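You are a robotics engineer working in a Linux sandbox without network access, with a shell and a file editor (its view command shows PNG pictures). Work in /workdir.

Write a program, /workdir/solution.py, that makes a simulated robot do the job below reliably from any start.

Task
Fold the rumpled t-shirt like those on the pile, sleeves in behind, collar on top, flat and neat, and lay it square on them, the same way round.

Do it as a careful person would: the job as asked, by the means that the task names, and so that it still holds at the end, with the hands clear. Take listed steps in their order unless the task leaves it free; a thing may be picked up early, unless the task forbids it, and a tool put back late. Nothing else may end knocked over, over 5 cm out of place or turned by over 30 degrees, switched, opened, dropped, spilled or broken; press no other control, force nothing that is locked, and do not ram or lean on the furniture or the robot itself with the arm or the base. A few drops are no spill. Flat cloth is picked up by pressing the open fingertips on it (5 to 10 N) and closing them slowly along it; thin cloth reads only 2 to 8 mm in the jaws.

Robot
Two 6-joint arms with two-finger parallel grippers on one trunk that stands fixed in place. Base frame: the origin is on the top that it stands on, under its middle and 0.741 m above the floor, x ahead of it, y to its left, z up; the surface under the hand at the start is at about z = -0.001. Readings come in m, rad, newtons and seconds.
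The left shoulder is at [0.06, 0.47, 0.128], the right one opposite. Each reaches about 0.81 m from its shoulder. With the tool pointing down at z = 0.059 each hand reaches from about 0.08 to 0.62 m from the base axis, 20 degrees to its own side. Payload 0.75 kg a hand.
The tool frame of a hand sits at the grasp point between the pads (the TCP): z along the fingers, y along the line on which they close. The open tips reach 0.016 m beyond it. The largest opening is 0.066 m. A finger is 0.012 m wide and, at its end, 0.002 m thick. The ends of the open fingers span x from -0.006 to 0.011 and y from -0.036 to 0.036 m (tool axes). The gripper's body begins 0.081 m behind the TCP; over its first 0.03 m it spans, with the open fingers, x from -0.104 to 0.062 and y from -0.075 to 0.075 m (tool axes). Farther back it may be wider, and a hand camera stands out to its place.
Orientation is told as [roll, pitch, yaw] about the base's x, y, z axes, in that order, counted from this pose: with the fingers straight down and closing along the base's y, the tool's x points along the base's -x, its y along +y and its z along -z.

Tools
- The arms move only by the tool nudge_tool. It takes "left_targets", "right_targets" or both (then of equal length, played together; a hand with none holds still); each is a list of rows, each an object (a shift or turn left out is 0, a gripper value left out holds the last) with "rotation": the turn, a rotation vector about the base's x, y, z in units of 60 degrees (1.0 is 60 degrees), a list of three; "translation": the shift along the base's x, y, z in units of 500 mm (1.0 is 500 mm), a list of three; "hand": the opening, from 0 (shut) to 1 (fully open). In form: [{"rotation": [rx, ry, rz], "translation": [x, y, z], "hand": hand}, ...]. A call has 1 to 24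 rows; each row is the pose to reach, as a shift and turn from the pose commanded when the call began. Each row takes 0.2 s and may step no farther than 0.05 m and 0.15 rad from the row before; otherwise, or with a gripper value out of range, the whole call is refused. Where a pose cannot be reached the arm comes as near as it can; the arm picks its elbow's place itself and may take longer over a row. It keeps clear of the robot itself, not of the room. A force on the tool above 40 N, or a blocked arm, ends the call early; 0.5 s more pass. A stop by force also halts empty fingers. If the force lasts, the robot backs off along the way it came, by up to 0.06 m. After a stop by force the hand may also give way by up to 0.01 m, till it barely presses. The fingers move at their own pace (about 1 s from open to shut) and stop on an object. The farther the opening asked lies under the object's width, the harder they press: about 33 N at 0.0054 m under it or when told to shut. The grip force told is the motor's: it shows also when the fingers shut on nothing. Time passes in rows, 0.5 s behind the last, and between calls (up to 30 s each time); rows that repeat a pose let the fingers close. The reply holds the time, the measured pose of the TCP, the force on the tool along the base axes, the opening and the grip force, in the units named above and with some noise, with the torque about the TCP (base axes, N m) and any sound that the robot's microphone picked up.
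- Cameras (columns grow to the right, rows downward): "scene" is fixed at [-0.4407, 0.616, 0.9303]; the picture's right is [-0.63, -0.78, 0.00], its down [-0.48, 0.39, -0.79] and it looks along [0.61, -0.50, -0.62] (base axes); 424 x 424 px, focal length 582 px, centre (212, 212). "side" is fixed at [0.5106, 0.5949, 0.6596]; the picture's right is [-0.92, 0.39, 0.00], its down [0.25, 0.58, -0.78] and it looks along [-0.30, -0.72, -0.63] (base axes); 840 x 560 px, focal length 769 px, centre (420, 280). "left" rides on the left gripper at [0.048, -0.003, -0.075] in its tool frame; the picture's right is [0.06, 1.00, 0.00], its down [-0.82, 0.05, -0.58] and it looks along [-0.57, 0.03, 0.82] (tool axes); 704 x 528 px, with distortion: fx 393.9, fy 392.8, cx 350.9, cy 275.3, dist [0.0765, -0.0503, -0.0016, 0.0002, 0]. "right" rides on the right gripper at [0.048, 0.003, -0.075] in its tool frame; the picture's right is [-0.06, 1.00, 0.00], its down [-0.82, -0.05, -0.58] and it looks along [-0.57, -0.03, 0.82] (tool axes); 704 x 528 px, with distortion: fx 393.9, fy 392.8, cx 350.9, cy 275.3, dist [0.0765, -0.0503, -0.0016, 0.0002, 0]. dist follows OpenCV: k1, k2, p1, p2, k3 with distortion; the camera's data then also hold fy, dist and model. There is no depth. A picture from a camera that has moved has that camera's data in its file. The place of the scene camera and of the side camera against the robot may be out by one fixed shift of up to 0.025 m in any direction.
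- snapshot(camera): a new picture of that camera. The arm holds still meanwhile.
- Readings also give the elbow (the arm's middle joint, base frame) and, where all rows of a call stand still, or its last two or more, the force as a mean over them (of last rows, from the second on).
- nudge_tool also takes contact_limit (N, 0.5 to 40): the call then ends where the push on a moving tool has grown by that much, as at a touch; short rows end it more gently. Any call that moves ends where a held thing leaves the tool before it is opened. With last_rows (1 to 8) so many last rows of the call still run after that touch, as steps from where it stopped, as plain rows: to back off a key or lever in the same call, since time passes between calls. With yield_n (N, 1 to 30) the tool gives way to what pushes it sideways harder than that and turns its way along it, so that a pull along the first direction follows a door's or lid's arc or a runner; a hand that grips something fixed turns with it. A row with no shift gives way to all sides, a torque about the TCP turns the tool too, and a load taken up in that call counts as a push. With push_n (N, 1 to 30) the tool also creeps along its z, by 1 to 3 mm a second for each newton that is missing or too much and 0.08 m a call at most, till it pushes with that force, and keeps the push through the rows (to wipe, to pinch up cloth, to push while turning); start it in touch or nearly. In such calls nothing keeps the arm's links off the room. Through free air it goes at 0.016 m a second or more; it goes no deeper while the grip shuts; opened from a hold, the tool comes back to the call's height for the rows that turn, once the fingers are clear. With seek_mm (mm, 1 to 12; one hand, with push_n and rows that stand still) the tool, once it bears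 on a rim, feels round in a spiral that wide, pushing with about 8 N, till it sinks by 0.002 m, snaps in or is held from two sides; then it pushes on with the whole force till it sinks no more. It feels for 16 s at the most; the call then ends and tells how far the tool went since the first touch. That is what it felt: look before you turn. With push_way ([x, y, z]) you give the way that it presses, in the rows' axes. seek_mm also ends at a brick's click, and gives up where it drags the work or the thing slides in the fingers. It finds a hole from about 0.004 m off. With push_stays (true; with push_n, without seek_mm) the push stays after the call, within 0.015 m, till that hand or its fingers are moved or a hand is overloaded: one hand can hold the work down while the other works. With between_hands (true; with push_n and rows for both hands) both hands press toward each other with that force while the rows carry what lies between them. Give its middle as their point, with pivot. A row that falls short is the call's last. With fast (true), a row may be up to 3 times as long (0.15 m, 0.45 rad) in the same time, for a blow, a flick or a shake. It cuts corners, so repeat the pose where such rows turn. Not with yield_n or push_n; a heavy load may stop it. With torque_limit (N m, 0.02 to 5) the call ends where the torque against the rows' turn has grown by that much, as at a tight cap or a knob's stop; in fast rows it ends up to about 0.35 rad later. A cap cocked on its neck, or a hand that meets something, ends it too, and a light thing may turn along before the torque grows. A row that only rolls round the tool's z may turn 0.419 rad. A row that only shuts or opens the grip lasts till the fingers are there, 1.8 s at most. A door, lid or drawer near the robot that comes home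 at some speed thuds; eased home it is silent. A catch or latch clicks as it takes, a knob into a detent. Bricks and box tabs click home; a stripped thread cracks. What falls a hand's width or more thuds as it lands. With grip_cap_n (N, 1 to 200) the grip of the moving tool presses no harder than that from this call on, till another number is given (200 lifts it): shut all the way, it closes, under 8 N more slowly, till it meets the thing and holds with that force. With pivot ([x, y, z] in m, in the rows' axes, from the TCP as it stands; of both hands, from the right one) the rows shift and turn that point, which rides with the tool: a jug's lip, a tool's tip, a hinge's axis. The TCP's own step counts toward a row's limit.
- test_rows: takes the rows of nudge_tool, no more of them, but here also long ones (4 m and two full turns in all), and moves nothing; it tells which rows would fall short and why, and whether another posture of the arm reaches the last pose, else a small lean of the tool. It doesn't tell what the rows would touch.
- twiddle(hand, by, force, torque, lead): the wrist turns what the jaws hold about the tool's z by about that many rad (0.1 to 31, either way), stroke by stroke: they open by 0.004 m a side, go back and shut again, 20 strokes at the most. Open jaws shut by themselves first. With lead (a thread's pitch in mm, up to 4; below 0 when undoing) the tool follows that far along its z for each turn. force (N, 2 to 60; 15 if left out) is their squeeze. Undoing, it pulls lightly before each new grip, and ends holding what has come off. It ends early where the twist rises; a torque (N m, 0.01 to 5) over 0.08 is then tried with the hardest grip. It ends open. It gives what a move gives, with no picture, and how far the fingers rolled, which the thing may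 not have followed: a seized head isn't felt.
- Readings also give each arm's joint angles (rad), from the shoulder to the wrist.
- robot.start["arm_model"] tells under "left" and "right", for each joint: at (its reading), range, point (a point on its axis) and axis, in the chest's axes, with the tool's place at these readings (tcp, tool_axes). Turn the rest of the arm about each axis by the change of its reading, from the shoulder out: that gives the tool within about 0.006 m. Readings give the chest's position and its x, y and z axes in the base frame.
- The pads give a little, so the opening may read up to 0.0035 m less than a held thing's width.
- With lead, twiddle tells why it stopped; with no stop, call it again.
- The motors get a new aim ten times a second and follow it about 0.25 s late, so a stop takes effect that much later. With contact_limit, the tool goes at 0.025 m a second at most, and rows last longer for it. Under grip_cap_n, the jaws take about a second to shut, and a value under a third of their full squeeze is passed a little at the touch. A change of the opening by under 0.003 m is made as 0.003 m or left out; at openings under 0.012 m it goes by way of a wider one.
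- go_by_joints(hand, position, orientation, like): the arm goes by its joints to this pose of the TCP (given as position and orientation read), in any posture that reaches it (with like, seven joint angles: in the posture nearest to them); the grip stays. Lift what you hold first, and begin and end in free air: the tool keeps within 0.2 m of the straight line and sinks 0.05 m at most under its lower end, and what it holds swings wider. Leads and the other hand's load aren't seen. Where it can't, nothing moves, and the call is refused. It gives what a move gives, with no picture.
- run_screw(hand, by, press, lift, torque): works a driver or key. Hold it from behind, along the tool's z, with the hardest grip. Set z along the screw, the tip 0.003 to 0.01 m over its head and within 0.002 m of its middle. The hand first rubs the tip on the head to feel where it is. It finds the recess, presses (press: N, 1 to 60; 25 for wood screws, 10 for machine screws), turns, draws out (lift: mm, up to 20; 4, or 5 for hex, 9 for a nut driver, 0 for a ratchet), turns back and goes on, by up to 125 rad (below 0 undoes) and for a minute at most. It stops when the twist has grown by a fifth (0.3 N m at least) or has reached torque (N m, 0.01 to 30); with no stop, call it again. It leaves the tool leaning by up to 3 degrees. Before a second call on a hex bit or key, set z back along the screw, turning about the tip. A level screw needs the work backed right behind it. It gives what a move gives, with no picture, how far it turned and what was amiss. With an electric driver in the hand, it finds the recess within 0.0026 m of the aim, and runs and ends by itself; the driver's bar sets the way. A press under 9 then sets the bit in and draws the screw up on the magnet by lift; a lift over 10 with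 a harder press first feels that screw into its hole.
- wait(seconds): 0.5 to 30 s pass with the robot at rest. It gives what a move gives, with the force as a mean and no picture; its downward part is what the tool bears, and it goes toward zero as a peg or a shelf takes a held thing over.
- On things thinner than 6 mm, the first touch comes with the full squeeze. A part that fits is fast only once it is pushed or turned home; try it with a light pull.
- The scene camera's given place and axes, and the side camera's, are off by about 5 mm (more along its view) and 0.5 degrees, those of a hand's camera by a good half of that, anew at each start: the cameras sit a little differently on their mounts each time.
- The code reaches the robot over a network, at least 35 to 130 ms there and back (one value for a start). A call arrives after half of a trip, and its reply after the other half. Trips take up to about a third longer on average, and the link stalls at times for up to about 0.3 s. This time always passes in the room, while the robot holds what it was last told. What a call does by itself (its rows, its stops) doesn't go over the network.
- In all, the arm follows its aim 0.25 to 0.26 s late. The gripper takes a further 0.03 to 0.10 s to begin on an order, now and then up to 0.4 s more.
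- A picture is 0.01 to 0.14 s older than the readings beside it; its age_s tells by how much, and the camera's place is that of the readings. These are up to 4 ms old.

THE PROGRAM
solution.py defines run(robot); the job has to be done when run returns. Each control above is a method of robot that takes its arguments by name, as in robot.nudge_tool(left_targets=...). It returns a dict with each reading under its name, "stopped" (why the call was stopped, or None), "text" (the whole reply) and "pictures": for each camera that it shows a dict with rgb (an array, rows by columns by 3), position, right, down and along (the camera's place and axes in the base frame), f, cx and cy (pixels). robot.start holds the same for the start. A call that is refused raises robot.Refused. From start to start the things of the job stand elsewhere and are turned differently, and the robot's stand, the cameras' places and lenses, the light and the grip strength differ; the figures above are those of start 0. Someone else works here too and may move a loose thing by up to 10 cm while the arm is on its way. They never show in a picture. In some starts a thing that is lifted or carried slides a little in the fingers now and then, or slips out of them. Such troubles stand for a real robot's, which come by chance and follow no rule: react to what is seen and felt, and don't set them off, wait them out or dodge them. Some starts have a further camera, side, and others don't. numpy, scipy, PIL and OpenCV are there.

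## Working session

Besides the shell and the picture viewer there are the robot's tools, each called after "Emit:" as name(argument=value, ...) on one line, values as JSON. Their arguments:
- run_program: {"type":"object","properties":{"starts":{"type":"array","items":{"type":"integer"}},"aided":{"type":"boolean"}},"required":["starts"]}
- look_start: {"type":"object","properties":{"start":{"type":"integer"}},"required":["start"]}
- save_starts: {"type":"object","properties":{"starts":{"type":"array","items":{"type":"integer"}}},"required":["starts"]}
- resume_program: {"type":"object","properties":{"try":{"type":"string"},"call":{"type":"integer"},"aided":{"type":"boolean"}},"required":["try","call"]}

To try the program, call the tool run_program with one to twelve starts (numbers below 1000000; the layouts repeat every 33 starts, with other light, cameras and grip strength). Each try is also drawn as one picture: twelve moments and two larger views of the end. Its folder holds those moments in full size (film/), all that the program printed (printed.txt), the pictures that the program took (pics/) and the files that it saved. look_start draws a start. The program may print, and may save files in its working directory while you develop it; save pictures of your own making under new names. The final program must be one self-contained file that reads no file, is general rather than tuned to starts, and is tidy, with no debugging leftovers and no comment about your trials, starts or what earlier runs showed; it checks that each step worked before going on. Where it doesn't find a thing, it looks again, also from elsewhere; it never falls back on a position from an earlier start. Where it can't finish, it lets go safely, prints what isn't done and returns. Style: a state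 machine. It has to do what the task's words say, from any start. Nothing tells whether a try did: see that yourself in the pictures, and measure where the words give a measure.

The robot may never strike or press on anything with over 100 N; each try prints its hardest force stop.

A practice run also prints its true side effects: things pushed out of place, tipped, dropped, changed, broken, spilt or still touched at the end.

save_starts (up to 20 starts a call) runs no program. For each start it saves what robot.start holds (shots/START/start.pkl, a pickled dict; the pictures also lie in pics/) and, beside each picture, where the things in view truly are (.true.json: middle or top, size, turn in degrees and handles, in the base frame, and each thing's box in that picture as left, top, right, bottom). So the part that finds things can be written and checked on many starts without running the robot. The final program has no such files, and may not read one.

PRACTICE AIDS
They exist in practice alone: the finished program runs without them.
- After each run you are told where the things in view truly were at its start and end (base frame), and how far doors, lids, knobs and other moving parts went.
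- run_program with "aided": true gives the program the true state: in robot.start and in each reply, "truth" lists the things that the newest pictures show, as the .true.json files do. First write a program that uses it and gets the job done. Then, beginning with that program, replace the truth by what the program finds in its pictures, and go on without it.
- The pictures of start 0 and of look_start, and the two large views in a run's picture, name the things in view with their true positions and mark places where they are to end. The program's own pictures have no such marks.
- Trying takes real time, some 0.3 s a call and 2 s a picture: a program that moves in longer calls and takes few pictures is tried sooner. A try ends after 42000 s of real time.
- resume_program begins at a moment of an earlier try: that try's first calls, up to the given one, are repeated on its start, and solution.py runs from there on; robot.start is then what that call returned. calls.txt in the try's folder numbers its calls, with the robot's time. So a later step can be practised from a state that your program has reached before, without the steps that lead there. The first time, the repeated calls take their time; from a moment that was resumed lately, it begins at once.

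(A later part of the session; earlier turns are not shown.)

```bash
cd /workdir; cat src/dev.py src/a_base.py src/b_vision.py
```

```text
import os
os.environ['OPENBLAS_NUM_THREADS'] = '1'
import pickle, time, numpy as np
np.set_printoptions(precision=3, suppress=True, linewidth=200)
class DEV:
    t0 = time.time(); n = 0; truth = None; k = 0; quiet = False
    @staticmethod
    def log(*a):
        if DEV.quiet: return
        if os.environ.get('OFFLINE'): return print(*a)
        with open('log.txt', 'a') as f: print(f'[{time.time()-DEV.t0:.0f} c{DEV.n}]', *a, file=f)
    @staticmethod
    def call(rig, batch, options):
        r = rig.reply
        extra = [l for l in r['text'].split('\n') if not l.startswith(('left', 'right', 'chest', 'time_s'))]
        with open('moves.txt', 'a') as f:
            print(f'[{time.time()-DEV.t0:.0f} c{DEV.n}] t', r['time_s'], len(next(iter(batch.values()))), options, *[f"| {a.name[0]} {a.commanded[0]} err {np.round(1e3*(np.array(r[a.name+'_position'])-a.commanded[0]))} F {r[a.name+'_wrist_force']} op {a.hand:.2f} {r[a.name+'_opening']} {r[a.name+'_finger_force']}" for a in batch], *extra, file=f)
    @staticmethod
    def save(name, obj):
        if os.environ.get('OFFLINE'): return
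        with open(name + '.pkl', 'wb') as f: pickle.dump(obj, f)
    @staticmethod
    def views(views):
        import cv2
        return [({k: (cv2.imencode('.png', v)[1] if k == 'rgb' else v) for k, v in w.picture.items()}, w.arm.name, w.joints, w.arm.offsets, w.arm.mount) for w in views]
    @staticmethod
    def shots(rig, arms):
        for a in arms: rig.robot.snapshot(camera=a if isinstance(a, str) else a.name)
    @staticmethod
    def mark(rig, tag, views=None, **more):
        DEV.k += 1
        st = dict(n=DEV.n, tag=tag, room=rig.room.__dict__ | {'pile': rig.room.pile and rig.room.pile.__dict__}, arms=[a.__dict__ for a in rig.arms], reply={k: v for k, v in rig.reply.items() if k != 'pictures'}, truth=DEV.truth, views=views and DEV.views(views), **more)
        DEV.save(f'st{DEV.k:02d}', st); DEV.log('MARK', DEV.k, tag, 't', rig.reply['time_s'])
    @staticmethod
    def restore(rig, st):
        rig.room.__dict__.update(st['room']); p = Packet.__new__(Packet); p.__dict__.update(st['room']['pile']); rig.room.pile = p
        for a, d in zip(rig.arms, st['arms']): a.__dict__.update(d)
        rig.reply = st['reply']; DEV.truth = st['truth']; DEV.n = st['n']
        import cv2
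        return [View(dict(p, rgb=cv2.imdecode(p['rgb'], 1)), rig.arms[n == 'right'], q) for p, n, q, _, _ in st['views'] or []]
    @staticmethod
    def resume(rig):
        import glob
        if not rig.robot.start['time_s']: return None, None
        for f in sorted(glob.glob('/workdir/runs/*_start' + os.getcwd().split('_start')[-1].split('_')[0] + '/st*.pkl'))[::-1]:
            st = pickle.load(open(f, 'rb'))
            if abs(st['reply']['time_s'] - rig.robot.start['time_s']) < 0.15:
                DEV.k = int(f[-6:-4]); V = DEV.restore(rig, st); DEV.log('resumed', f); return V, st
        raise RuntimeError('no state at %s' % rig.robot.start['time_s'])
    class Spy:
        def __init__(s, robot):
            s._r = robot; s.start = robot.start; s.Refused = robot.Refused; s._see(robot.start)
        def _see(s, r):
            for t in r.get('truth') or []:
                if t['name'] == 'red t-shirt': DEV.truth = t
        def __getattr__(s, k):
            def f(**kw):
                r = getattr(s._r, k)(**kw); DEV.n += 1; s._see(r); return r
            return f
    @staticmethod
    def guard(f):
        def g(robot):
            try: f(DEV.Spy(robot))
            except Exception:
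                import traceback; DEV.log('CRASH', traceback.format_exc()); print('CRASH')
        return g
import cv2
import numpy as np
from scipy import ndimage
from scipy.optimize import least_squares
from scipy.spatial.transform import Rotation

cv2.setNumThreads(1)

# ---------------------------------------------------------------- geometry

UP = np.array([0.0, 0.0, 1.0])


def rot_about(k, angle):
    matrix = np.zeros(np.shape(angle) + (3, 3))
    i, j = (k + 1) % 3, (k + 2) % 3
    matrix[..., k, k] = 1
    matrix[..., i, i] = matrix[..., j, j] = np.cos(angle)
    matrix[..., j, i] = np.sin(angle)
    matrix[..., i, j] = -matrix[..., j, i]
    return matrix


def rot_x(angle):
    return rot_about(0, angle)


def rot_y(angle):
    return rot_about(1, angle)


def rot_z(angle):
    return rot_about(2, angle)


def rot(vector):
    return Rotation.from_rotvec(vector).as_matrix()


def rotvec(matrix):
    return Rotation.from_matrix(matrix).as_rotvec()


def norm(v):
    return np.sqrt(np.einsum("...i,...i", v, v))


def unit(v):
    v = np.asarray(v, float)
    return v / (norm(v)[..., None] + 1e-12)


def heading(v):
    return np.arctan2(v[..., 1], v[..., 0])


def way(angle):
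    return np.stack([np.cos(angle), np.sin(angle)], -1)


def across(v):
    return np.stack([-v[..., 1], v[..., 0]], -1)


def wrap(angle):
    return (angle + np.pi) % (2 * np.pi) - np.pi


def at(xy, z):
    xy = np.asarray(xy, float)
    return np.stack(np.broadcast_arrays(xy[..., 0], xy[..., 1], z), -1)


def tool_axes(yaw, lean=0.0):
    """Fingers down, closing across `yaw`, their tips swung towards `yaw` by `lean`."""
    return rot_z(yaw) @ rot_y(np.pi - lean)


class Frame:
    """A place and a direction on the table, or arrays of them."""

    def __init__(self, origin, up):
        self.origin, self.up = np.asarray(origin, float), np.asarray(up, float)

    def __call__(self, u, v):
        return self.origin + np.asarray(u)[..., None] * across(self.up) + np.asarray(v)[..., None] * self.up

    def __getitem__(self, k):
        return Frame(self.origin[k], self.up[k])

    def local(self, xy):
        return (xy - self.origin) @ np.array([across(self.up), self.up]).T


# ---------------------------------------------------------------- the arms

UPPER_ARM, FOREARM, HAND, UPPER_ARM_BEND = 0.3059, 0.3, 0.1998, 0.1958
JOINT_LOW = np.array([-2.96, -1.73, 0.12, -2.0, 0.12, -2.9])
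JOINT_HIGH = np.array([2.96, 1.16, 3.0, 2.0, 2.1, 2.9])
TIP = 0.016
FULL_REACH = 0.598
PUSH_DEPTH = 0.004
FULL_OPENING = 0.066
CAMERA_PLACE = np.array([0.048, 0.0, -0.075])
CAMERA_TILT = 0.61
ROW_STEP, ROW_TURN, MAX_ROWS = 0.048, 0.145, 24
# Spheres (x, y, z, radius) in tool axes that wrap the hand.
HAND_SPHERES = np.array([
    [0, 0, -0.035, 0.022], [0, 0.048, -0.1, 0.036], [0, -0.048, -0.1, 0.036],
    [-0.082, 0, -0.108, 0.038], [0.045, 0, -0.085, 0.022], [0, 0, -0.15, 0.04],
    [0, 0, -0.2, 0.04]])
ARM_RADII = np.r_[HAND_SPHERES[:, 3], np.full(6, 0.036)]


def pose_of(reply, name):
    turn = Rotation.from_euler("xyz", reply[name + "_orientation"]).as_matrix()
    return np.array(reply[name + "_position"], float), turn @ tool_axes(0.0)


class Arm:
    """One arm. Joints and poses are the true ones: the readings plus the fitted offsets."""

    def __init__(self, name, side):
        self.name, self.side = name, side
        self.shoulder = np.array([0.06, 0.47 * side, 0.128])
        self.offsets = np.zeros(6)
        self.mount = np.zeros(6)
        self.joints = None
        self.commanded = None
        self.anchored = False
        self.hand = 1.0

    def read_joints(self, reply):
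        q, s = reply[self.name + "_joint angles"], -self.side
        return np.array([s * q[0], q[1], q[3], s * q[4], q[5], s * q[6]])

    def links(self, q):
        waist, upper, bend, twist, tilt, roll = np.moveaxis(q, -1, 0)
        elbow = self.shoulder + UPPER_ARM * (rot_z(waist) @ rot_y(upper + UPPER_ARM_BEND))[..., 2]
        forearm = rot_z(waist) @ rot_y(upper + bend)
        return elbow, elbow + FOREARM * forearm[..., 2], forearm @ rot_z(twist) @ rot_y(tilt) @ rot_z(roll)

    def forward(self, q):
        _, wrist, axes = self.links(q)
        return wrist + HAND * axes[..., 2], axes

    def solve(self, place, axes):
        """The joints for poses of the tool, and which of the poses are in reach."""
        wrist = place - HAND * axes[..., 2] - self.shoulder
        reach = np.clip(norm(wrist), 0.12, FULL_REACH)
        waist, slope = heading(wrist), np.arctan2(norm(wrist[..., :2]), wrist[..., 2])
        gap = UPPER_ARM ** 2 - FOREARM ** 2
        upper = slope - np.arccos((reach ** 2 + gap) / (2 * UPPER_ARM * reach)) - UPPER_ARM_BEND
        fore = slope + np.arccos((reach ** 2 - gap) / (2 * FOREARM * reach))
        m = rot_y(-fore) @ rot_z(-waist) @ axes
        q = np.stack([waist, upper, fore - upper, np.arctan2(m[..., 1, 2], m[..., 0, 2]),
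                      np.arccos(np.clip(m[..., 2, 2], -1, 1)), np.arctan2(m[..., 2, 1], -m[..., 2, 0])], -1)
        return q, (reach == norm(wrist)) & (q > JOINT_LOW).all(-1) & (q < JOINT_HIGH).all(-1)

    def inverse(self, place, axes):
        q, reached = self.solve(place, axes)
        return q if reached else None

    def spheres(self, q):
        elbow, wrist, axes = self.links(q)
        hand = wrist[..., None, :] + (HAND_SPHERES[:, :3] + HAND * UP) @ np.swapaxes(axes, -1, -2)
        forearm = elbow[..., None, :] + np.linspace(0, 0.85, 6)[:, None] * (wrist - elbow)[..., None, :]
        return np.concatenate([hand, forearm], -2)

    def bearing(self, xy):
        return heading(np.asarray(xy)[..., :2] - self.shoulder[:2])

    @property
    def pose(self):
        return self.forward(self.joints)


class Rig:
    """Both arms behind the robot's controls."""

    def __init__(self, robot):
        self.robot, self.reply = robot, robot.start
        self.left, self.right = Arm("left", 1), Arm("right", -1)
        self.arms = (self.left, self.right)
        for arm in self.arms:
            self.adopt_reading(arm)

    def adopt_reading(self, arm):
        arm.commanded = pose_of(self.reply, arm.name)
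        arm.joints = arm.read_joints(self.reply) + arm.offsets

    def anchor(self, arm):
        """Command the present pose absolutely, so that the base of the relative rows is known."""
        place, axes = arm.commanded
        angles = Rotation.from_matrix(axes @ tool_axes(0.0).T).as_euler("xyz")
        try:
            self.reply = self.robot.go_by_joints(hand=arm.name, position=place.tolist(), orientation=angles.tolist())
        except self.robot.Refused:
            return
        arm.anchored = True

    def measured(self, arm):
        return arm.forward(arm.read_joints(self.reply) + arm.offsets)

    def opening(self, arm):
        return self.reply[arm.name + "_opening"]

    def play(self, paths, fast=False, **options):
        """Run rows of (joints, opening) for each arm. Tells whether they ran to their end."""
        scale = 3.0 if fast else 1.0
        rows = {arm: [] for arm in paths}
        last = {arm: arm.commanded for arm in paths}
        for step in zip(*paths.values()):
            goals = {arm: arm.forward(q - arm.offsets) for arm, (q, _) in zip(paths, step)}
            shifts = {arm: (p - last[arm][0], rotvec(r @ last[arm][1].T)) for arm, (p, r) in goals.items()}
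            parts = 1 + int(max(max(norm(d) / 0.0495, norm(t) / 0.149) for d, t in shifts.values()) / scale)
            for arm, (_, hand) in zip(paths, step):
                (p, r), (d, t) = last[arm], shifts[arm]
                rows[arm] += [(p + f * d, rot(f * t) @ r, hand) for f in np.arange(1, parts + 1) / parts]
            last = goals
        if fast:
            options["fast"] = True
        for end in reversed(range(len(next(iter(rows.values()))), 0, -MAX_ROWS)):
            batch = {arm: rows[arm][max(end - MAX_ROWS, 0):end] for arm in rows}
            targets = {arm.name + "_targets": [
                {"translation": ((p - arm.commanded[0]) / 0.5).tolist(),
                 "rotation": (rotvec(r @ arm.commanded[1].T) / np.radians(60)).tolist(),
                 "hand": float(hand)} for p, r, hand in batch[arm]] for arm in batch}
            self.reply = self.robot.nudge_tool(**targets, **options)
            for arm in batch:
                arm.commanded, arm.hand = batch[arm][-1][:2], batch[arm][-1][2]
            DEV.call(self, batch, options)  #DEV
            if self.reply["stopped"]:
                for arm in batch:
                    self.adopt_reading(arm)
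                return False
        for arm in paths:
            arm.joints = paths[arm][-1][0]
            if "push_n" in options:
                self.follow_creep(arm)
        return True

    def follow_creep(self, arm):
        """A push leaves the commanded pose a little under the surface that it met."""
        place, axes = arm.commanded
        place = at(place, pose_of(self.reply, arm.name)[0][2] - PUSH_DEPTH)
        arm.commanded, arm.anchored = (place, axes), False
        arm.joints = arm.solve(place, axes)[0] + arm.offsets

    def snapshot(self, arm):
        picture = self.robot.snapshot(camera=arm.name)["pictures"][arm.name]
        return View(picture, arm, arm.read_joints(self.reply))


# ---------------------------------------------------------------- pictures

# Where the open fingers show in a hand camera, as shares of the picture's width and height.
FINGER_OUTLINES = (np.array([[0, 0.40], [0.325, 0.30], [0.35, 0.44], [0.195, 1], [0, 1]]),
                   np.array([[1, 0.33], [0.675, 0.275], [0.66, 0.44], [0.805, 1], [1, 1]]))
REDNESS = 0.38


class Grid:
    """A map of the table: rows run along -x, columns along -y."""

    def __init__(self, low, high, step):
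        self.high, self.step = np.asarray(high, float), step
        self.shape = tuple(np.round((self.high - low) / step).astype(int))

    def points(self):
        return self.place(np.stack(np.indices(self.shape), -1))

    def place(self, cell):
        return self.high - np.asarray(cell) * self.step

    def cell(self, place):
        return (self.high - np.asarray(place)) / self.step

    def sample(self, image, place):
        cell = np.moveaxis(self.cell(place), -1, 0)
        return ndimage.map_coordinates(image, cell, order=1, mode="nearest")

    def polygon(self, corners):
        image = np.zeros(self.shape, np.uint8)
        cv2.fillPoly(image, [np.round(self.cell(corners)[:, ::-1] * 16).astype(np.int32)], 1, shift=4)
        return image > 0


def disc(radius):
    size = 2 * int(round(radius)) + 1
    return cv2.getStructuringElement(cv2.MORPH_ELLIPSE, (size, size))


def grow(mask, radius):
    change = cv2.dilate if radius > 0 else cv2.erode
    return change(mask.astype(np.uint8), disc(abs(radius))) > 0


class View:
    """A picture of a hand camera, placed by the arm's calibration."""

    def __init__(self, picture, arm, joints):
        self.picture, self.arm, self.joints = picture, arm, joints
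        self.rgb = np.ascontiguousarray(picture["rgb"], np.uint8)
        place, axes = arm.forward(joints)
        self.local_place = axes.T @ (np.asarray(picture["position"]) - place)
        self.local_axes = axes.T @ np.stack([picture[k] for k in ("right", "down", "along")], 1)
        self.free = np.full(self.rgb.shape[:2], 255, np.uint8)
        size = self.rgb.shape[1::-1]
        cv2.fillPoly(self.free, [(outline * size).astype(np.int32) for outline in FINGER_OUTLINES], 0)

    def pose(self, errors=None):
        errors = np.r_[self.arm.offsets, self.arm.mount] if errors is None else errors
        place, axes = self.arm.forward(self.joints + errors[:6])
        return place + axes @ (self.local_place + errors[9:]), axes @ rot(errors[6:9]) @ self.local_axes

    def project(self, points):
        place, axes = self.pose()
        local = ((points - place) @ axes).astype(np.float32)
        depth = np.maximum(local[..., 2], 1e-3)
        x, y = local[..., 0] / depth, local[..., 1] / depth
        c = self.picture
        k1, k2, p1, p2, k3 = (float(k) for k in c.get("dist", np.zeros(5)))
        r = np.minimum(x * x + y * y, 1.6)
        bend = 1 + r * (k1 + r * (k2 + r * k3))
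        u = c["cx"] + c["f"] * (x * bend + 2 * p1 * x * y + p2 * (r + 2 * x * x))
        v = c["cy"] + c.get("fy", c["f"]) * (y * bend + p1 * (r + 2 * y * y) + 2 * p2 * x * y)
        return np.where(r < 1.6, u, -9).astype(np.float32), v.astype(np.float32)

    def from_above(self, grid, height):
        """The picture cast on a level plane, and where it is free of the fingers."""
        u, v = self.project(np.dstack([grid.points(), np.full(grid.shape, height)]))
        return cv2.remap(self.rgb, u, v, cv2.INTER_LINEAR), cv2.remap(self.free, u, v, cv2.INTER_LINEAR) == 255

    def table_colour(self):
        rgb, free = self.from_above(Grid((-0.1, -0.6), (0.5, 0.6), 0.008), 0.0)
        pixels = rgb[free & (redness(rgb) < REDNESS)].astype(np.float32)
        if len(pixels) < 20:
            return np.full(3, 160, np.float32)
        return np.median(pixels[pixels[:, 1] >= np.percentile(pixels[:, 1], 60)], 0)


def redness(rgb):
    rgb = cv2.GaussianBlur(rgb.astype(np.float32), (0, 0), 0.8)
    r, g, b = np.moveaxis(np.log(rgb + 3), -1, 0)
    return r - g - 0.5 * np.maximum(g - b, 0)


def find_features(view):
    grid, height = Grid((-0.12, -0.45), (0.5, 0.45), 0.001), 0.03
    rgb, free = view.from_above(grid, height)
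    mask = grow(free, -7) & grow(redness(rgb) > REDNESS, 12)
    green = np.log(cv2.GaussianBlur(rgb[..., 1].astype(np.float32), (0, 0), 1.0) + 10)
    grey = np.clip((green - 2.5) * 80, 0, 255).astype(np.uint8)
    keys, codes = cv2.SIFT_create(400, contrastThreshold=0.015).detectAndCompute(grey, mask.astype(np.uint8))
    if len(keys) < 8:
        return None
    places = grid.place([k.pt[::-1] for k in keys])
    eye, axes = view.pose()
    rays = (np.c_[places, np.full(len(keys), height)] - eye) @ axes
    return places, rays, codes, np.radians([k.angle for k in keys]), np.array([k.size for k in keys])


def match_views(views):
    """Rows of: two views' numbers, and the rays under which they see one spot of cloth."""
    features, found = [find_features(view) for view in views], []
    for i, a in enumerate(features):
        for j, b in enumerate(features[:i]):
            if a is None or b is None:
                continue
            pairs = [(m.distance, m.queryIdx, m.trainIdx) for m, rival in cv2.BFMatcher().knnMatch(a[2], b[2], k=2)
                     if m.distance < 0.75 * rival.distance]
            rows = [(i, j, *a[1][u], *b[1][v]) for _, u, v in sorted(pairs)
                    if norm(a[0][u] - b[0][v]) < 0.1 and abs(wrap(a[3][u] - b[3][v])) < 0.44
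                    and 0.75 < a[4][u] / b[4][v] < 1.33 and a[4][u] < 16]
            if len(rows) >= 5:
                found += rows[:25]
    return np.array(found).reshape(-1, 8)


def calibrate(arms, views, touches):
    """Fit joint offsets and camera mounts so that the views agree and all touches are level.

    Returns the table's height and the spots that were triangulated."""
    matches = match_views(views)
    first, second = matches[:, :2].astype(int).T
    spread = np.r_[np.tile(np.r_[np.radians([0.6, 0.5, 0.5, 1.6, 1.2, 2.8, 0.25, 0.25, 0.25]), [0.002] * 3], 2), 0.006]
    usual_table = -0.005

    def errors(x, arm):
        return x[:24].reshape(2, 12)[arms.index(arm)]

    def meet(x):
        eyes, axes = map(np.array, zip(*(view.pose(errors(x, view.arm)) for view in views)))
        a = np.einsum("nij,nj->ni", axes[first], matches[:, 2:5])
        b = np.einsum("nij,nj->ni", axes[second], matches[:, 5:8])
        a, b = a / a[:, 2:], b / b[:, 2:]
        foot = eyes[first] - a * eyes[first, 2:]
        gap, slant = foot - eyes[second] + b * eyes[second, 2:], a - b
        z = np.clip(-(gap * slant).sum(1) / ((slant ** 2).sum(1) + 1e-9), -0.02, 0.075)[:, None]
        return (gap + slant * z)[:, :2], foot + a * z

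    def misfit(x, scale):
        miss = meet(x)[0]
        miss = unit(miss) * np.sqrt(np.log1p((norm(miss) / scale) ** 2))[:, None]
        level = [(tip_height(*arm.forward(q + errors(x, arm)[:6])) - usual_table - x[24]) / 0.001 for arm, q in touches]
        return np.r_[0.7 * miss.ravel(), level, x / spread]

    x = np.zeros(25)
    for scale in (0.02, 0.004, 0.0015):
        x = least_squares(misfit, x, x_scale=spread, max_nfev=12, args=(scale,)).x
    for arm in arms:
        arm.joints = arm.joints - arm.offsets + errors(x, arm)[:6]
        arm.offsets, arm.mount = errors(x, arm)[:6], errors(x, arm)[6:]
    miss, spots = meet(x)
    DEV.log('cal', len(miss), np.percentile(norm(miss), [50, 80]) * 1e3, [np.degrees(a.offsets) for a in arms], usual_table + x[24])  #DEV
    return usual_table + x[24], spots[norm(miss) < 0.002]


def tip_height(place, axes):
    """Height of the lowest corner of the shut fingertips."""
    return min((place + axes @ [x, 0, TIP])[2] for x in (-0.006, 0.011))


class Mosaic:
    """Several views joined into one map, in colours relative to the table's; a `pile` is left out."""

    def __init__(self, views, grid, height, pile=None):
        self.grid = grid
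        points = grid.points()
        colour = np.zeros(grid.shape + (3,), np.float32)
        weight = np.zeros(grid.shape, np.float32)
        red_votes, bare_votes = np.zeros(grid.shape, int), np.zeros(grid.shape, int)
        for view in views:
            rgb, free = view.from_above(grid, height)
            relative = rgb.astype(np.float32) / view.table_colour()
            red = redness(relative * 160) > REDNESS
            dark = ~red & (relative.max(2) < 0.42)
            free &= ~grow(grow(dark, -0.008 / grid.step), 0.014 / grid.step)
            eye = view.pose()[0]
            if pile is not None:
                raised = points + (eye[:2] - points) * (pile.top - height) / (eye[2] - height)
                free &= np.minimum(pile.outside(points), pile.outside(raised)) > 0.016
            red_votes += free & red
            bare_votes += free & ~grow(grow(red, 0.008 / grid.step), -0.008 / grid.step) & ~dark
            distance = np.hypot(2.0 * norm(points - eye[:2]), eye[2])
            border = cv2.distanceTransform(free.astype(np.uint8), cv2.DIST_L2, 3) * grid.step
            share = (np.minimum(border / 0.04, 1) ** 2 * (0.4 / distance) ** 8).astype(np.float32)
            colour += relative * share[..., None]
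            weight += share
        self.seen = weight > 0
        self.colour = colour / np.maximum(weight, 1e-30)[..., None]
        self.red = self.seen & (redness(self.colour * 160) > REDNESS)
        self.red_in_all = (red_votes > 0) & (bare_votes * 6 < red_votes)


def find_edges(mosaic):
    """The table's long edges as (normal, offset, whether a wall rises there)."""
    grid = mosaic.grid
    shade = np.log(cv2.GaussianBlur(mosaic.colour, (0, 0), 1.0) + 0.02)
    points = grid.points()
    plates = (points[..., 0] < PLATE_FRONT + 0.02) & (abs(points[..., 1]) > PLATE_INNER - 0.02)
    usable = grow(mosaic.seen & ~grow(mosaic.red, 0.02 / grid.step) & ~plates, -4)
    layers = (shade[..., 1], 3 * (shade[..., 0] - shade[..., 1]), 2 * (shade[..., 1] - shade[..., 2]))
    offsets, run = np.arange(0.02, 0.76, 0.003), np.arange(-0.55, 0.55, 0.01)

    def contrast(normal):
        spots = offsets[:, None, None] * normal + run[:, None] * across(normal)
        valid = grid.sample(usable.astype(np.float32), spots) > 0.99
        steps = np.array([grid.sample(layer, spots + 0.006 * normal) - grid.sample(layer, spots - 0.006 * normal)
                          for layer in layers])
        return abs((np.clip(steps, -0.15, 0.15) * valid).sum(2)).sum(0) / (valid.sum(1) + 15)

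    angles = np.radians(np.arange(-32, 32, 0.7))
    ahead = np.array([contrast(way(a)) * (offsets > 0.2) for a in angles])
    behind = np.array([contrast(-way(a)) * (offsets < 0.45) for a in angles])
    best = np.argmax(ahead.max(1) + behind.max(1))
    edges = []
    for normal, scores in ((way(angles[best]), ahead[best]), (-way(angles[best]), behind[best])):
        strong = np.flatnonzero((scores >= ndimage.maximum_filter1d(scores, 7)) & (scores > 0.7 * scores.max()))
        offset = offsets[strong[0]] if scores.max() > 0.06 else 0.25
        beyond = usable & (points @ normal > offset + 0.03) & (abs(points[..., 1]) < 0.5)
        floor = beyond.sum() > 200 and np.median(layers[1][beyond]) > 0.15
        edges.append((normal, offset, not floor))
    return edges


def blobs(mask):
    labels, count = ndimage.label(mask)
    sizes = np.bincount(labels.ravel(), minlength=count + 1)[1:]
    return [labels == k + 1 for k in np.argsort(-sizes)[:4]]


def outline_of(mask, grid):
    """The outer border of a mask, counter-clockwise."""
    contours, _ = cv2.findContours(mask.astype(np.uint8), cv2.RETR_EXTERNAL, cv2.CHAIN_APPROX_NONE)
    line = grid.place(max(contours, key=cv2.contourArea)[:, 0, ::-1])
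    return line if cv2.contourArea(line.astype(np.float32), True) > 0 else line[::-1]


class Packet:
    """A folded shirt seen from above: a rectangle whose `up` points to the collar."""

    def __init__(self, mask, printed, grid, top, roughly_up=None):
        self.top = top
        line = outline_of(mask, grid)
        _, sides, angle = cv2.minAreaRect(line.astype(np.float32))
        up = way(np.radians(angle + 90 * (sides[1] > sides[0])))
        if roughly_up is not None:
            up = max((up, -up, across(up), -across(up)), key=lambda axis: axis @ roughly_up)
        for _ in range(2):
            u, v = line @ across(up), line @ up
            middle = abs(v - (v.max() + v.min()) / 2) < 0.36 * np.ptp(v)
            flanks = [middle & (s * (u - u.mean()) > 0) for s in (-1, 1)]
            up = unit(up + np.mean([np.polyfit(v[k], u[k], 1)[0] for k in flanks]) * across(up))
        self.print_area = printed.sum() * grid.step ** 2
        if roughly_up is None and printed.any() and (grid.points()[printed].mean(0) - grid.points()[mask].mean(0)) @ up > 0:
            up = -up
        u, v = line @ across(up), line @ up
        low, high = np.percentile(np.c_[u, v], [2, 98], axis=0)
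        self.up, self.size = up, high - low + grid.step
        self.centre = (low + high) / 2 @ np.array([across(up), up])
        self.fill = mask.sum() * grid.step ** 2 / self.size.prod()

    def local(self, xy):
        return (xy - self.centre) @ np.array([across(self.up), self.up]).T

    def outside(self, xy):
        """Distance from the rectangle, below zero within it."""
        excess = abs(self.local(xy)) - self.size / 2
        return norm(np.maximum(excess, 0)) + np.minimum(excess.max(-1), 0)


def find_pile(views, top):
    """The most rectangular patch of cloth at this height, or None."""
    grid = Grid((-0.25, -0.56), (0.64, 0.56), 0.002)
    red = Mosaic(views, grid, top - 0.008).red
    solid = np.any([ndimage.binary_fill_holes(grow(grow(blob, 10), -10)) for blob in blobs(red)] + [red], 0)
    found = []
    for core in blobs(grow(solid, -0.045 / grid.step)):
        mask = blobs(grow(grow(solid & grow(core, 0.066 / grid.step), -3), 3))[0]
        found.append(Packet(mask, grow(mask, -4) & ~red, grid, top))
    DEV.log('pile', [(p.centre, p.size, round(p.fill, 2), round(p.print_area * 1e4)) for p in found])  #DEV
    found = [packet for packet in found if packet.fill > 0.8 and packet.size.min() > 0.12]
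    return max(found, key=lambda packet: packet.fill, default=None)
```

```bash
cd /workdir; cat src/c_motion.py src/d_hands.py src/e_look.py
```

```text
# ---------------------------------------------------------------- the room

POST_FOOT, POST_FOOT_HEIGHT, POST_POLE = 0.05, 0.12, 0.018
PLATE_FRONT, PLATE_INNER, TURRET = 0.168, 0.36, 0.07
PILE_HEIGHT = 0.04


class Trouble(Exception):
    """A step cannot be done from here."""


class Room:
    """What the hands have to keep clear of, as far as it is known."""

    def __init__(self):
        self.table = -0.005
        self.edges = []
        self.walls = []
        self.pile = None

    def on_table(self, xy):
        return np.min([offset - xy @ normal for normal, offset in self.edges], 0)

    def off_plates(self, xy):
        excess = np.stack([abs(xy[..., 0]) - PLATE_FRONT, PLATE_INNER - abs(xy[..., 1])], -1)
        return norm(np.maximum(excess, 0)) + np.minimum(excess.max(-1), 0)

    def off_turrets(self, xy):
        return np.hypot(xy[..., 0] - 0.06, abs(xy[..., 1]) - 0.47) - TURRET

    def free(self, xy):
        """How far places on the table are from its edges and from all that stands on it."""
        gaps = [self.on_table(xy), self.off_plates(xy), norm(xy) - POST_FOOT]
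        return np.min(gaps + ([self.pile.outside(xy)] if self.pile else []), 0)

    def clearance(self, arm, q):
        return self.gap_to(arm.spheres(q))

    def gap_to(self, centres):
        xy, z = centres[..., :2], centres[..., 2]
        blocks = [(norm(xy) - POST_FOOT, POST_FOOT_HEIGHT), (self.off_turrets(xy), 0.16)]
        sunk = np.where(np.arange(len(ARM_RADII)) == 0, 0.02, 0.0)
        if self.pile is not None:
            blocks.append((self.pile.outside(xy), self.pile.top - sunk))
        gaps = [np.hypot(np.maximum(beside, 0), np.maximum(z - top, 0)) for beside, top in blocks]
        # The arms pass the post only on its front side.
        gaps += [np.hypot(np.maximum(xy[..., 0], 0), xy[..., 1]) - POST_POLE, z - self.table + 0.01 + sunk]
        gaps += [offset - xy @ normal - 0.01 for normal, offset in self.walls]
        return (np.min(gaps, 0) - ARM_RADII).min(-1)


def gap_between(a, b):
    """The least gap between two arms' spheres."""
    squares = (a * a).sum(-1)[..., None] + (b * b).sum(-1)[..., None, :] - 2 * a @ np.swapaxes(b, -1, -2)
    return (np.sqrt(abs(squares)) - ARM_RADII[:, None] - ARM_RADII).min((-1, -2))


def eye_joints(arm, eye, target, top):
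    """Joints that put the hand camera at `eye`, facing `target`, the picture's top towards `top`."""
    along = unit(np.asarray(target) - eye)
    right = unit(np.cross(along, at(way(top), 0)))
    axes = np.stack([np.cross(right, along), right, along], 1) @ rot_y(CAMERA_TILT)
    return arm.inverse(eye - axes @ CAMERA_PLACE, axes)


class Mover(Rig):
    """Moves of the empty hands."""

    def __init__(self, robot):
        super().__init__(robot)
        self.room = Room()

    def other(self, arm):
        return self.left if arm is self.right else self.right

    def rest_joints(self, arm):
        place = np.array([0.27, 0.38 * arm.side, 0.24])
        return arm.inverse(place, tool_axes(arm.bearing(place)))

    def sweep(self, start, goal):
        """Postures on the straight way through joint space."""
        shares = np.linspace(0, 1, 9)
        count = 1
        for arm in goal:
            poses = [arm.forward(start[arm] + f * (goal[arm] - start[arm])) for f in shares]
            for (p, r), (p2, r2) in zip(poses, poses[1:]):
                count = max(count, 8 * norm(p2 - p) / ROW_STEP, 8 * norm(rotvec(r2 @ r.T)) / ROW_TURN)
        count = int(np.ceil(count))
        return [{arm: start[arm] + k / count * (goal[arm] - start[arm]) for arm in goal} for k in range(1, count + 1)]

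    def margin(self, posture):
        """The least gap of the moving arms to the room and to each other."""
        left, right = (posture.get(arm, arm.joints) for arm in self.arms)
        return min(gap_between(self.left.spheres(left), self.right.spheres(right)),
                   *(self.room.clearance(arm, q) for arm, q in posture.items()))

    def travel(self, goal, hand=1.0):
        """Go to these joints through free air, by way of the rest posture if need be."""
        start = {arm: arm.joints for arm in goal}
        floor = {arm: min(arm.pose[0][2], arm.forward(goal[arm])[0][2], 0.12) - 0.02 for arm in goal}

        def safety(path):
            return min(min(self.margin(step), *(arm.forward(q)[0][2] - floor[arm] for arm, q in step.items()))
                       for step in path)

        needed = min(safety([start, goal]), 0.01) - 0.003
        path = self.sweep(start, goal)
        for share in (0.3, 0.6, 1.0):
            if safety(path) >= needed:
                break
            middle = {arm: (1 - share) * (start[arm] + goal[arm]) / 2 + share * self.rest_joints(arm) for arm in goal}
            for arm in goal:
                middle[arm][5] = (start[arm][5] + goal[arm][5]) / 2
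            path = max(path, self.sweep(start, middle) + self.sweep(middle, goal), key=safety)
        if not self.play({arm: [(step[arm], hand) for step in path] for arm in goal}):
            raise Trouble("an arm was stopped on its way")

    def rest(self, arms):
        goal = {arm: self.rest_joints(arm) for arm in arms if norm(arm.joints - self.rest_joints(arm)) > 0.1}
        if goal:
            self.travel(goal)
        for arm in arms:
            if not arm.anchored:
                self.anchor(arm)

    def touch_table(self, arm, xy):
        """Set the shut fingertips lightly on the table. Returns the joints' readings there."""
        axes = tool_axes(arm.bearing(xy))
        above, near = (arm.inverse(at(xy, self.room.table + z), axes) for z in (0.14, TIP + 0.022))
        self.travel({arm: above}, hand=0.0)
        self.play({arm: [(near, 0.0)]})
        self.play({arm: [(near, 0.0)] * 16}, push_n=4)
        joints = arm.read_joints(self.reply)
        self.play({arm: [(above, 0.0)]})
        return joints

    def vantage(self, arm, xy, height, turn):
        """Joints for a view of `xy` from as nearly above as can be; `turn` is the picture's top
        counted from the arm's own direction."""
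        bearing = arm.bearing(xy)
        for back in np.arange(0, 0.4, 0.04):
            eye = at(xy - back * way(bearing), height)
            for top in turn + np.array([0, 0.3, -0.3]):
                q = eye_joints(arm, eye, at(xy, 0), bearing + top)
                if q is not None and q[4] > 0.3 and self.room.clearance(arm, q) > 0.025:
                    return q
        return None


# ---------------------------------------------------------------- pinching and carrying

HOVER = 0.075
NEARLY_TOUCHING = 0.008
PRESS = 5
THINNEST_GRIP = 0.0008
TWISTS = np.array([0, 0.5, -0.5, 1.0, -1.0])
# The hand may lean from the attitude asked for: rotation vectors on a lattice whose x is the line of closing.
LEANS = 0.2 * np.array([[i + j / 2, j * 0.866, 0] for i in range(-12, 13) for j in range(-12, 13)])
LEANS = np.array(sorted(LEANS[norm(LEANS) < 1.9], key=norm))
NEXT_LEANS = norm(LEANS[:, None] - LEANS).argsort(1)[:, :7]
PINCH_LEANS = (LEANS[:, 1] == 0) & (norm(LEANS) < 0.85)


class Hold:
    """A pinch and the way that it is carried.

    `track` has rows of the fingertips' x, y and height over the table, of their turn about the vertical,
    of their tilt, which swings them towards the heading `inward`, of their splay, which swings them to the
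    right of it, and of their twist. Its first row is the pinch. Untwisted, the fingers close along `inward`;
    they may be twisted by `slack` more or less. `stiffness` tells how much their attitude matters on the way."""

    def __init__(self, inward, track, opening=0.03, slack=1.0, stiffness=0.02):
        self.inward, self.opening, self.slack, self.stiffness = inward, opening, slack, stiffness
        self.track = np.pad(np.asarray(track, float), ((0, 0), (0, 7 - len(track[0]))))


def crowding(gap):
    return (np.maximum(0.025 - gap, 0) / 0.02) ** 2


def postures(arm, tips, axes, room):
    """For fingertips and tool axes: the joints, the arm's spheres, and the strain, infinite where impossible."""
    q, reached = arm.solve(tips - axes @ [0.0025, 0, TIP] + 0.0085 * abs(axes[..., 2, :1]) * UP, axes)
    reached &= norm(tips[..., :2]) > POST_FOOT + 0.015
    spheres, strain = np.zeros(reached.shape + (len(ARM_RADII), 3), np.float32), np.full(reached.shape, np.inf)
    spheres[reached] = arm.spheres(q[reached])
    gap = room.gap_to(spheres[reached])
    stretched = (np.maximum([0.78, 0.4] - q[reached][:, [2, 4]], 0) / 0.25) ** 2
    strain[reached] = np.where(gap > 0, crowding(gap) + stretched.sum(1), np.inf)
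    return q, spheres, strain


class Reach:
    """One arm's way of doing a hold, with the hand twisted and rolled by given angles."""

    def __init__(self, arm, hold, twist, roll, room):
        self.arm, self.hold, self.room = arm, hold, room
        track = np.vstack([hold.track[:1], hold.track])
        track[:2, 2] += [HOVER, NEARLY_TOUCHING + hold.opening / 2 * np.sin(track[0, 4])]
        self.tips = track[:, :3] + room.table * UP
        self.plain = (tool_axes(hold.inward + track[:, 3], track[:, 4]) @ rot_x(track[:, 5])
                      @ rot_z(roll - twist - track[:, 6]))
        self.leans = LEANS @ rot_z(hold.inward + twist + track[0, 6]).T
        self.weights = np.r_[0, 2.0, np.full(len(track) - 3, hold.stiffness), 1.0]
        self.base_cost = 0.5 * abs(twist)
        strain = self.lattice(slice(2), PINCH_LEANS)[2].max(0) + self.weights[1] * norm(LEANS[PINCH_LEANS]) ** 2
        self.pinch_cost = self.base_cost + strain.min()
        self.choices = None

    def lattice(self, rows, leans):
        return postures(self.arm, self.tips[rows, None], rot(self.leans[leans]) @ self.plain[rows, None], self.room)

    def route(self, other=None):
        """Choose a lean for each row, clear of the other arm's spheres if given. Returns the cost."""
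        self.choices = self.choices or self.lattice(slice(None), slice(None))
        q, spheres, strain = self.choices
        cost = 0.3 * strain + self.weights[:, None] * norm(LEANS) ** 2
        if other is not None:
            rows, leans = np.nonzero(np.isfinite(cost))
            cost[rows, leans] += 0.3 * crowding(gap_between(spheres[rows, leans], other[rows]) - 0.005)
        total, steps = np.where(PINCH_LEANS, cost[0] + cost[1] + 0.7 * strain[1], np.inf), []
        for row in range(2, len(cost)):
            jump = abs(q[row, :, None] - q[row - 1, NEXT_LEANS]).max(-1)
            options = total[NEXT_LEANS] + np.where(jump < 1.0, 0.3 * jump ** 2, np.inf)
            steps.append(NEXT_LEANS[np.arange(len(LEANS)), options.argmin(1)])
            total = options.min(1) + cost[row]
        self.cost = self.base_cost + total.min()
        picks = [total.argmin()]
        for step in steps[::-1]:
            picks.insert(0, step[picks[0]])
        rough = self.leans[picks[:1] + picks]
        for width in (2.0, 1.0, 0.1):
            leans = ndimage.gaussian_filter1d(rough, width, axis=0, mode="nearest")
            leans[:2] = rough[:2]
            self.joints, self.spheres, smooth = postures(self.arm, self.tips, rot(leans) @ self.plain, self.room)
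            if smooth.max() < strain[np.arange(1, len(cost)), picks].max() + 0.4:
                break
        return self.cost


def reaches(arm, hold, room):
    """An arm's ways of doing a hold, the best first."""
    ways = [Reach(arm, hold, twist, roll, room) for twist in TWISTS * hold.slack for roll in (np.pi / 2, -np.pi / 2)]
    return sorted((reach for reach in ways if reach.pinch_cost < np.inf), key=lambda reach: reach.pinch_cost)


def best_route(ways, other=None):
    best = None
    for reach in ways:
        if best is not None and reach.pinch_cost + 0.5 * (best.cost - best.pinch_cost) > best.cost + 0.01:
            break
        if reach.route(other) < (np.inf if best is None else best.cost):
            best = reach
    return best


class Hands(Mover):
    """Pinches cloth and carries it along planned tracks."""

    def plan(self, holds):
        """Reaches for a hold of one arm or of each, or None if there are none."""
        ways = [reaches(arm, hold, self.room) for arm, hold in holds.items()]
        if not all(ways):
            return None
        if len(ways) == 1:
            reach = best_route(ways[0])
            return reach and [reach]
        ways.sort(key=lambda found: -found[0].pinch_cost)
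        last = best_route(ways[0])
        for turn in (1, 0, 1, 0):
            reach = last and best_route(ways[turn], last.spheres)
            if reach and gap_between(reach.spheres, last.spheres).min() > (0.012 if turn else 0.002):
                return [reach, last]
            last = reach
        return None

    def pinch(self, plan):
        """Press the fingertips on the cloth and shut them. Tells whether every hand has cloth."""
        arms = [reach.arm for reach in plan]
        self.rest([arm for arm in self.arms if arm not in arms])
        self.travel({r.arm: r.joints[0] for r in plan}, hand=plan[0].hold.opening / FULL_OPENING)
        self.play({r.arm: [(r.joints[0] + f * (r.joints[1] - r.joints[0]), r.arm.hand) for f in (0.45, 0.75, 0.9, 1)]
                   for r in plan})
        self.play({r.arm: [(r.joints[1], r.arm.hand)] * 7 for r in plan}, push_n=PRESS, push_way=[0, 0, -1])
        DEV.shots(self, arms)  #DEV
        self.play({arm: [(arm.joints, 0.0)] for arm in arms})
        DEV.shots(self, arms)  #DEV
        return self.holding(arms)

    def holding(self, arms):
        return all(self.opening(arm) > THINNEST_GRIP for arm in arms)

    def carry(self, plan):
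        """Follow the tracks. Tells whether the cloth is still held at their end."""
        arrived = self.play({r.arm: [(q, 0.0) for q in r.joints[2:]] for r in plan})
        return arrived and self.holding([r.arm for r in plan])

    def let_go(self, arms, opening=0.02):
        hand = opening / FULL_OPENING
        paths = {}
        for arm in arms:
            place, axes = arm.pose
            paths[arm] = [(arm.joints, hand)]
            for back, rise in ((0.02, 0.0), (0.04, 0.005), (0.05, 0.04)):
                q = arm.inverse(place + rise * UP - back * axes[:, 2], axes)
                clear = q is not None and self.room.clearance(arm, q) > -0.005
                paths[arm].append((q if clear else paths[arm][-1][0], hand))
        self.play(paths)


def effort(plan):
    return np.inf if plan is None else sum(reach.cost for reach in plan)


def spaced(corners, step=0.04):
    """Rows along a polyline of tracks' states."""
    corners = np.asarray(corners, float)
    rows = [corners[0]]
    for a, b in zip(corners, corners[1:]):
        count = int(np.ceil(max(norm((b - a)[..., :3]).max() / step, norm((b - a)[..., 3:]).max() / 0.14, 0.1)))
        rows += [a + k / count * (b - a) for k in range(1, count + 1)]
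    return np.array(rows)


# ---------------------------------------------------------------- looking

# Camera place, spot faced and heading of the picture's top, for the left arm; mirrored for the right.
OVERVIEW = (((0.25, 0.25, 0.50), (0.22, 0.20), -2.1), ((0.12, 0.20, 0.48), (0.00, 0.20), -2.27),
            ((0.33, 0.17, 0.48), (0.40, 0.15), -1.57), ((0.27, 0.25, 0.47), (0.40, 0.22), -0.17))
WORK_AREA = ((-0.45, -0.7), (0.8, 0.7))


class Eyes(Hands):
    """Takes and joins the hand cameras' pictures."""

    def overview(self):
        views = []
        for eye, spot, top in OVERVIEW:
            self.travel({arm: eye_joints(arm, np.multiply(eye, [1, arm.side, 1]), at(spot, 0) * [1, arm.side, 1],
                                         top * arm.side) for arm in self.arms})
            views += [self.snapshot(arm) for arm in self.arms]
        self.rest(self.arms)
        return views

    def views_of(self, arm, wishes):
        """Pictures for rows of (spot, camera height, turn of the picture)."""
        self.rest([self.other(arm)])
        views = []
        for xy, height, turn in wishes:
            q = self.vantage(arm, xy, height, turn * arm.side)
            if q is not None:
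                self.travel({arm: q})
                views.append(self.snapshot(arm))
        return views

    def map_room(self, views):
        mosaic = Mosaic(views, Grid(*WORK_AREA, 0.004), self.room.table)
        edges = find_edges(mosaic)
        self.room.edges = [(normal, offset) for normal, offset, _ in edges]
        self.room.walls = [(normal, offset) for normal, offset, wall in edges if wall]
        points = mosaic.grid.points()
        return points[grow(mosaic.red, -2) & (self.room.on_table(points) > 0) & (abs(points[..., 1]) < 0.55)]

    def survey(self):
        """Find the table and the pile, and calibrate the arms on what lies there."""
        self.rest(self.arms)
        views = self.overview()
        cloth = self.map_room(views)
        if len(cloth) < 500:
            raise Trouble("no shirts are to be seen")
        middles = cloth[[cloth[:, 1].argmax(), cloth[:, 1].argmin()]]
        for _ in range(10):
            nearest = norm(cloth[:, None] - middles).argmin(1)
            middles = np.array([cloth[nearest == k].mean(0) for k in (0, 1)])
        for arm, (own, far) in zip(self.arms, (middles, middles[::-1])):
            views += self.views_of(arm, [(own, 0.3, -2.0), (far, 0.4, -0.7), (far, 0.36, 1.0),
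                                         (own, 0.4, 0.6), (own, 0.3, 2.0)])
        calibrate(self.arms, views, [])
        touches = []
        for arm in self.arms[::-1]:
            self.rest([self.other(arm)])
            spots = Grid((-0.2, -0.3), (0.4, 0.3), 0.02).points().reshape(-1, 2)
            spots = spots[(abs(norm(spots - arm.shoulder[:2]) - 0.4) < 0.16) & (self.room.free(spots) > 0.04)]
            bare = np.array([norm(cloth[::5] - spot).min() for spot in spots])
            for spot in spots[np.argsort(0.1 * norm(spots - [0.27, 0]) - np.minimum(bare, 0.07))]:
                q = arm.inverse(at(spot, 0.02), tool_axes(arm.bearing(spot)))
                if q is not None and self.room.clearance(arm, q) > 0.03:
                    touches.append((arm, self.touch_table(arm, spot)))
                    break
        self.rest(self.arms)
        self.room.table = calibrate(self.arms, views, touches)[0]
        self.map_room(views)
        self.room.pile = find_pile(views, self.room.table + PILE_HEIGHT)
        return views
```

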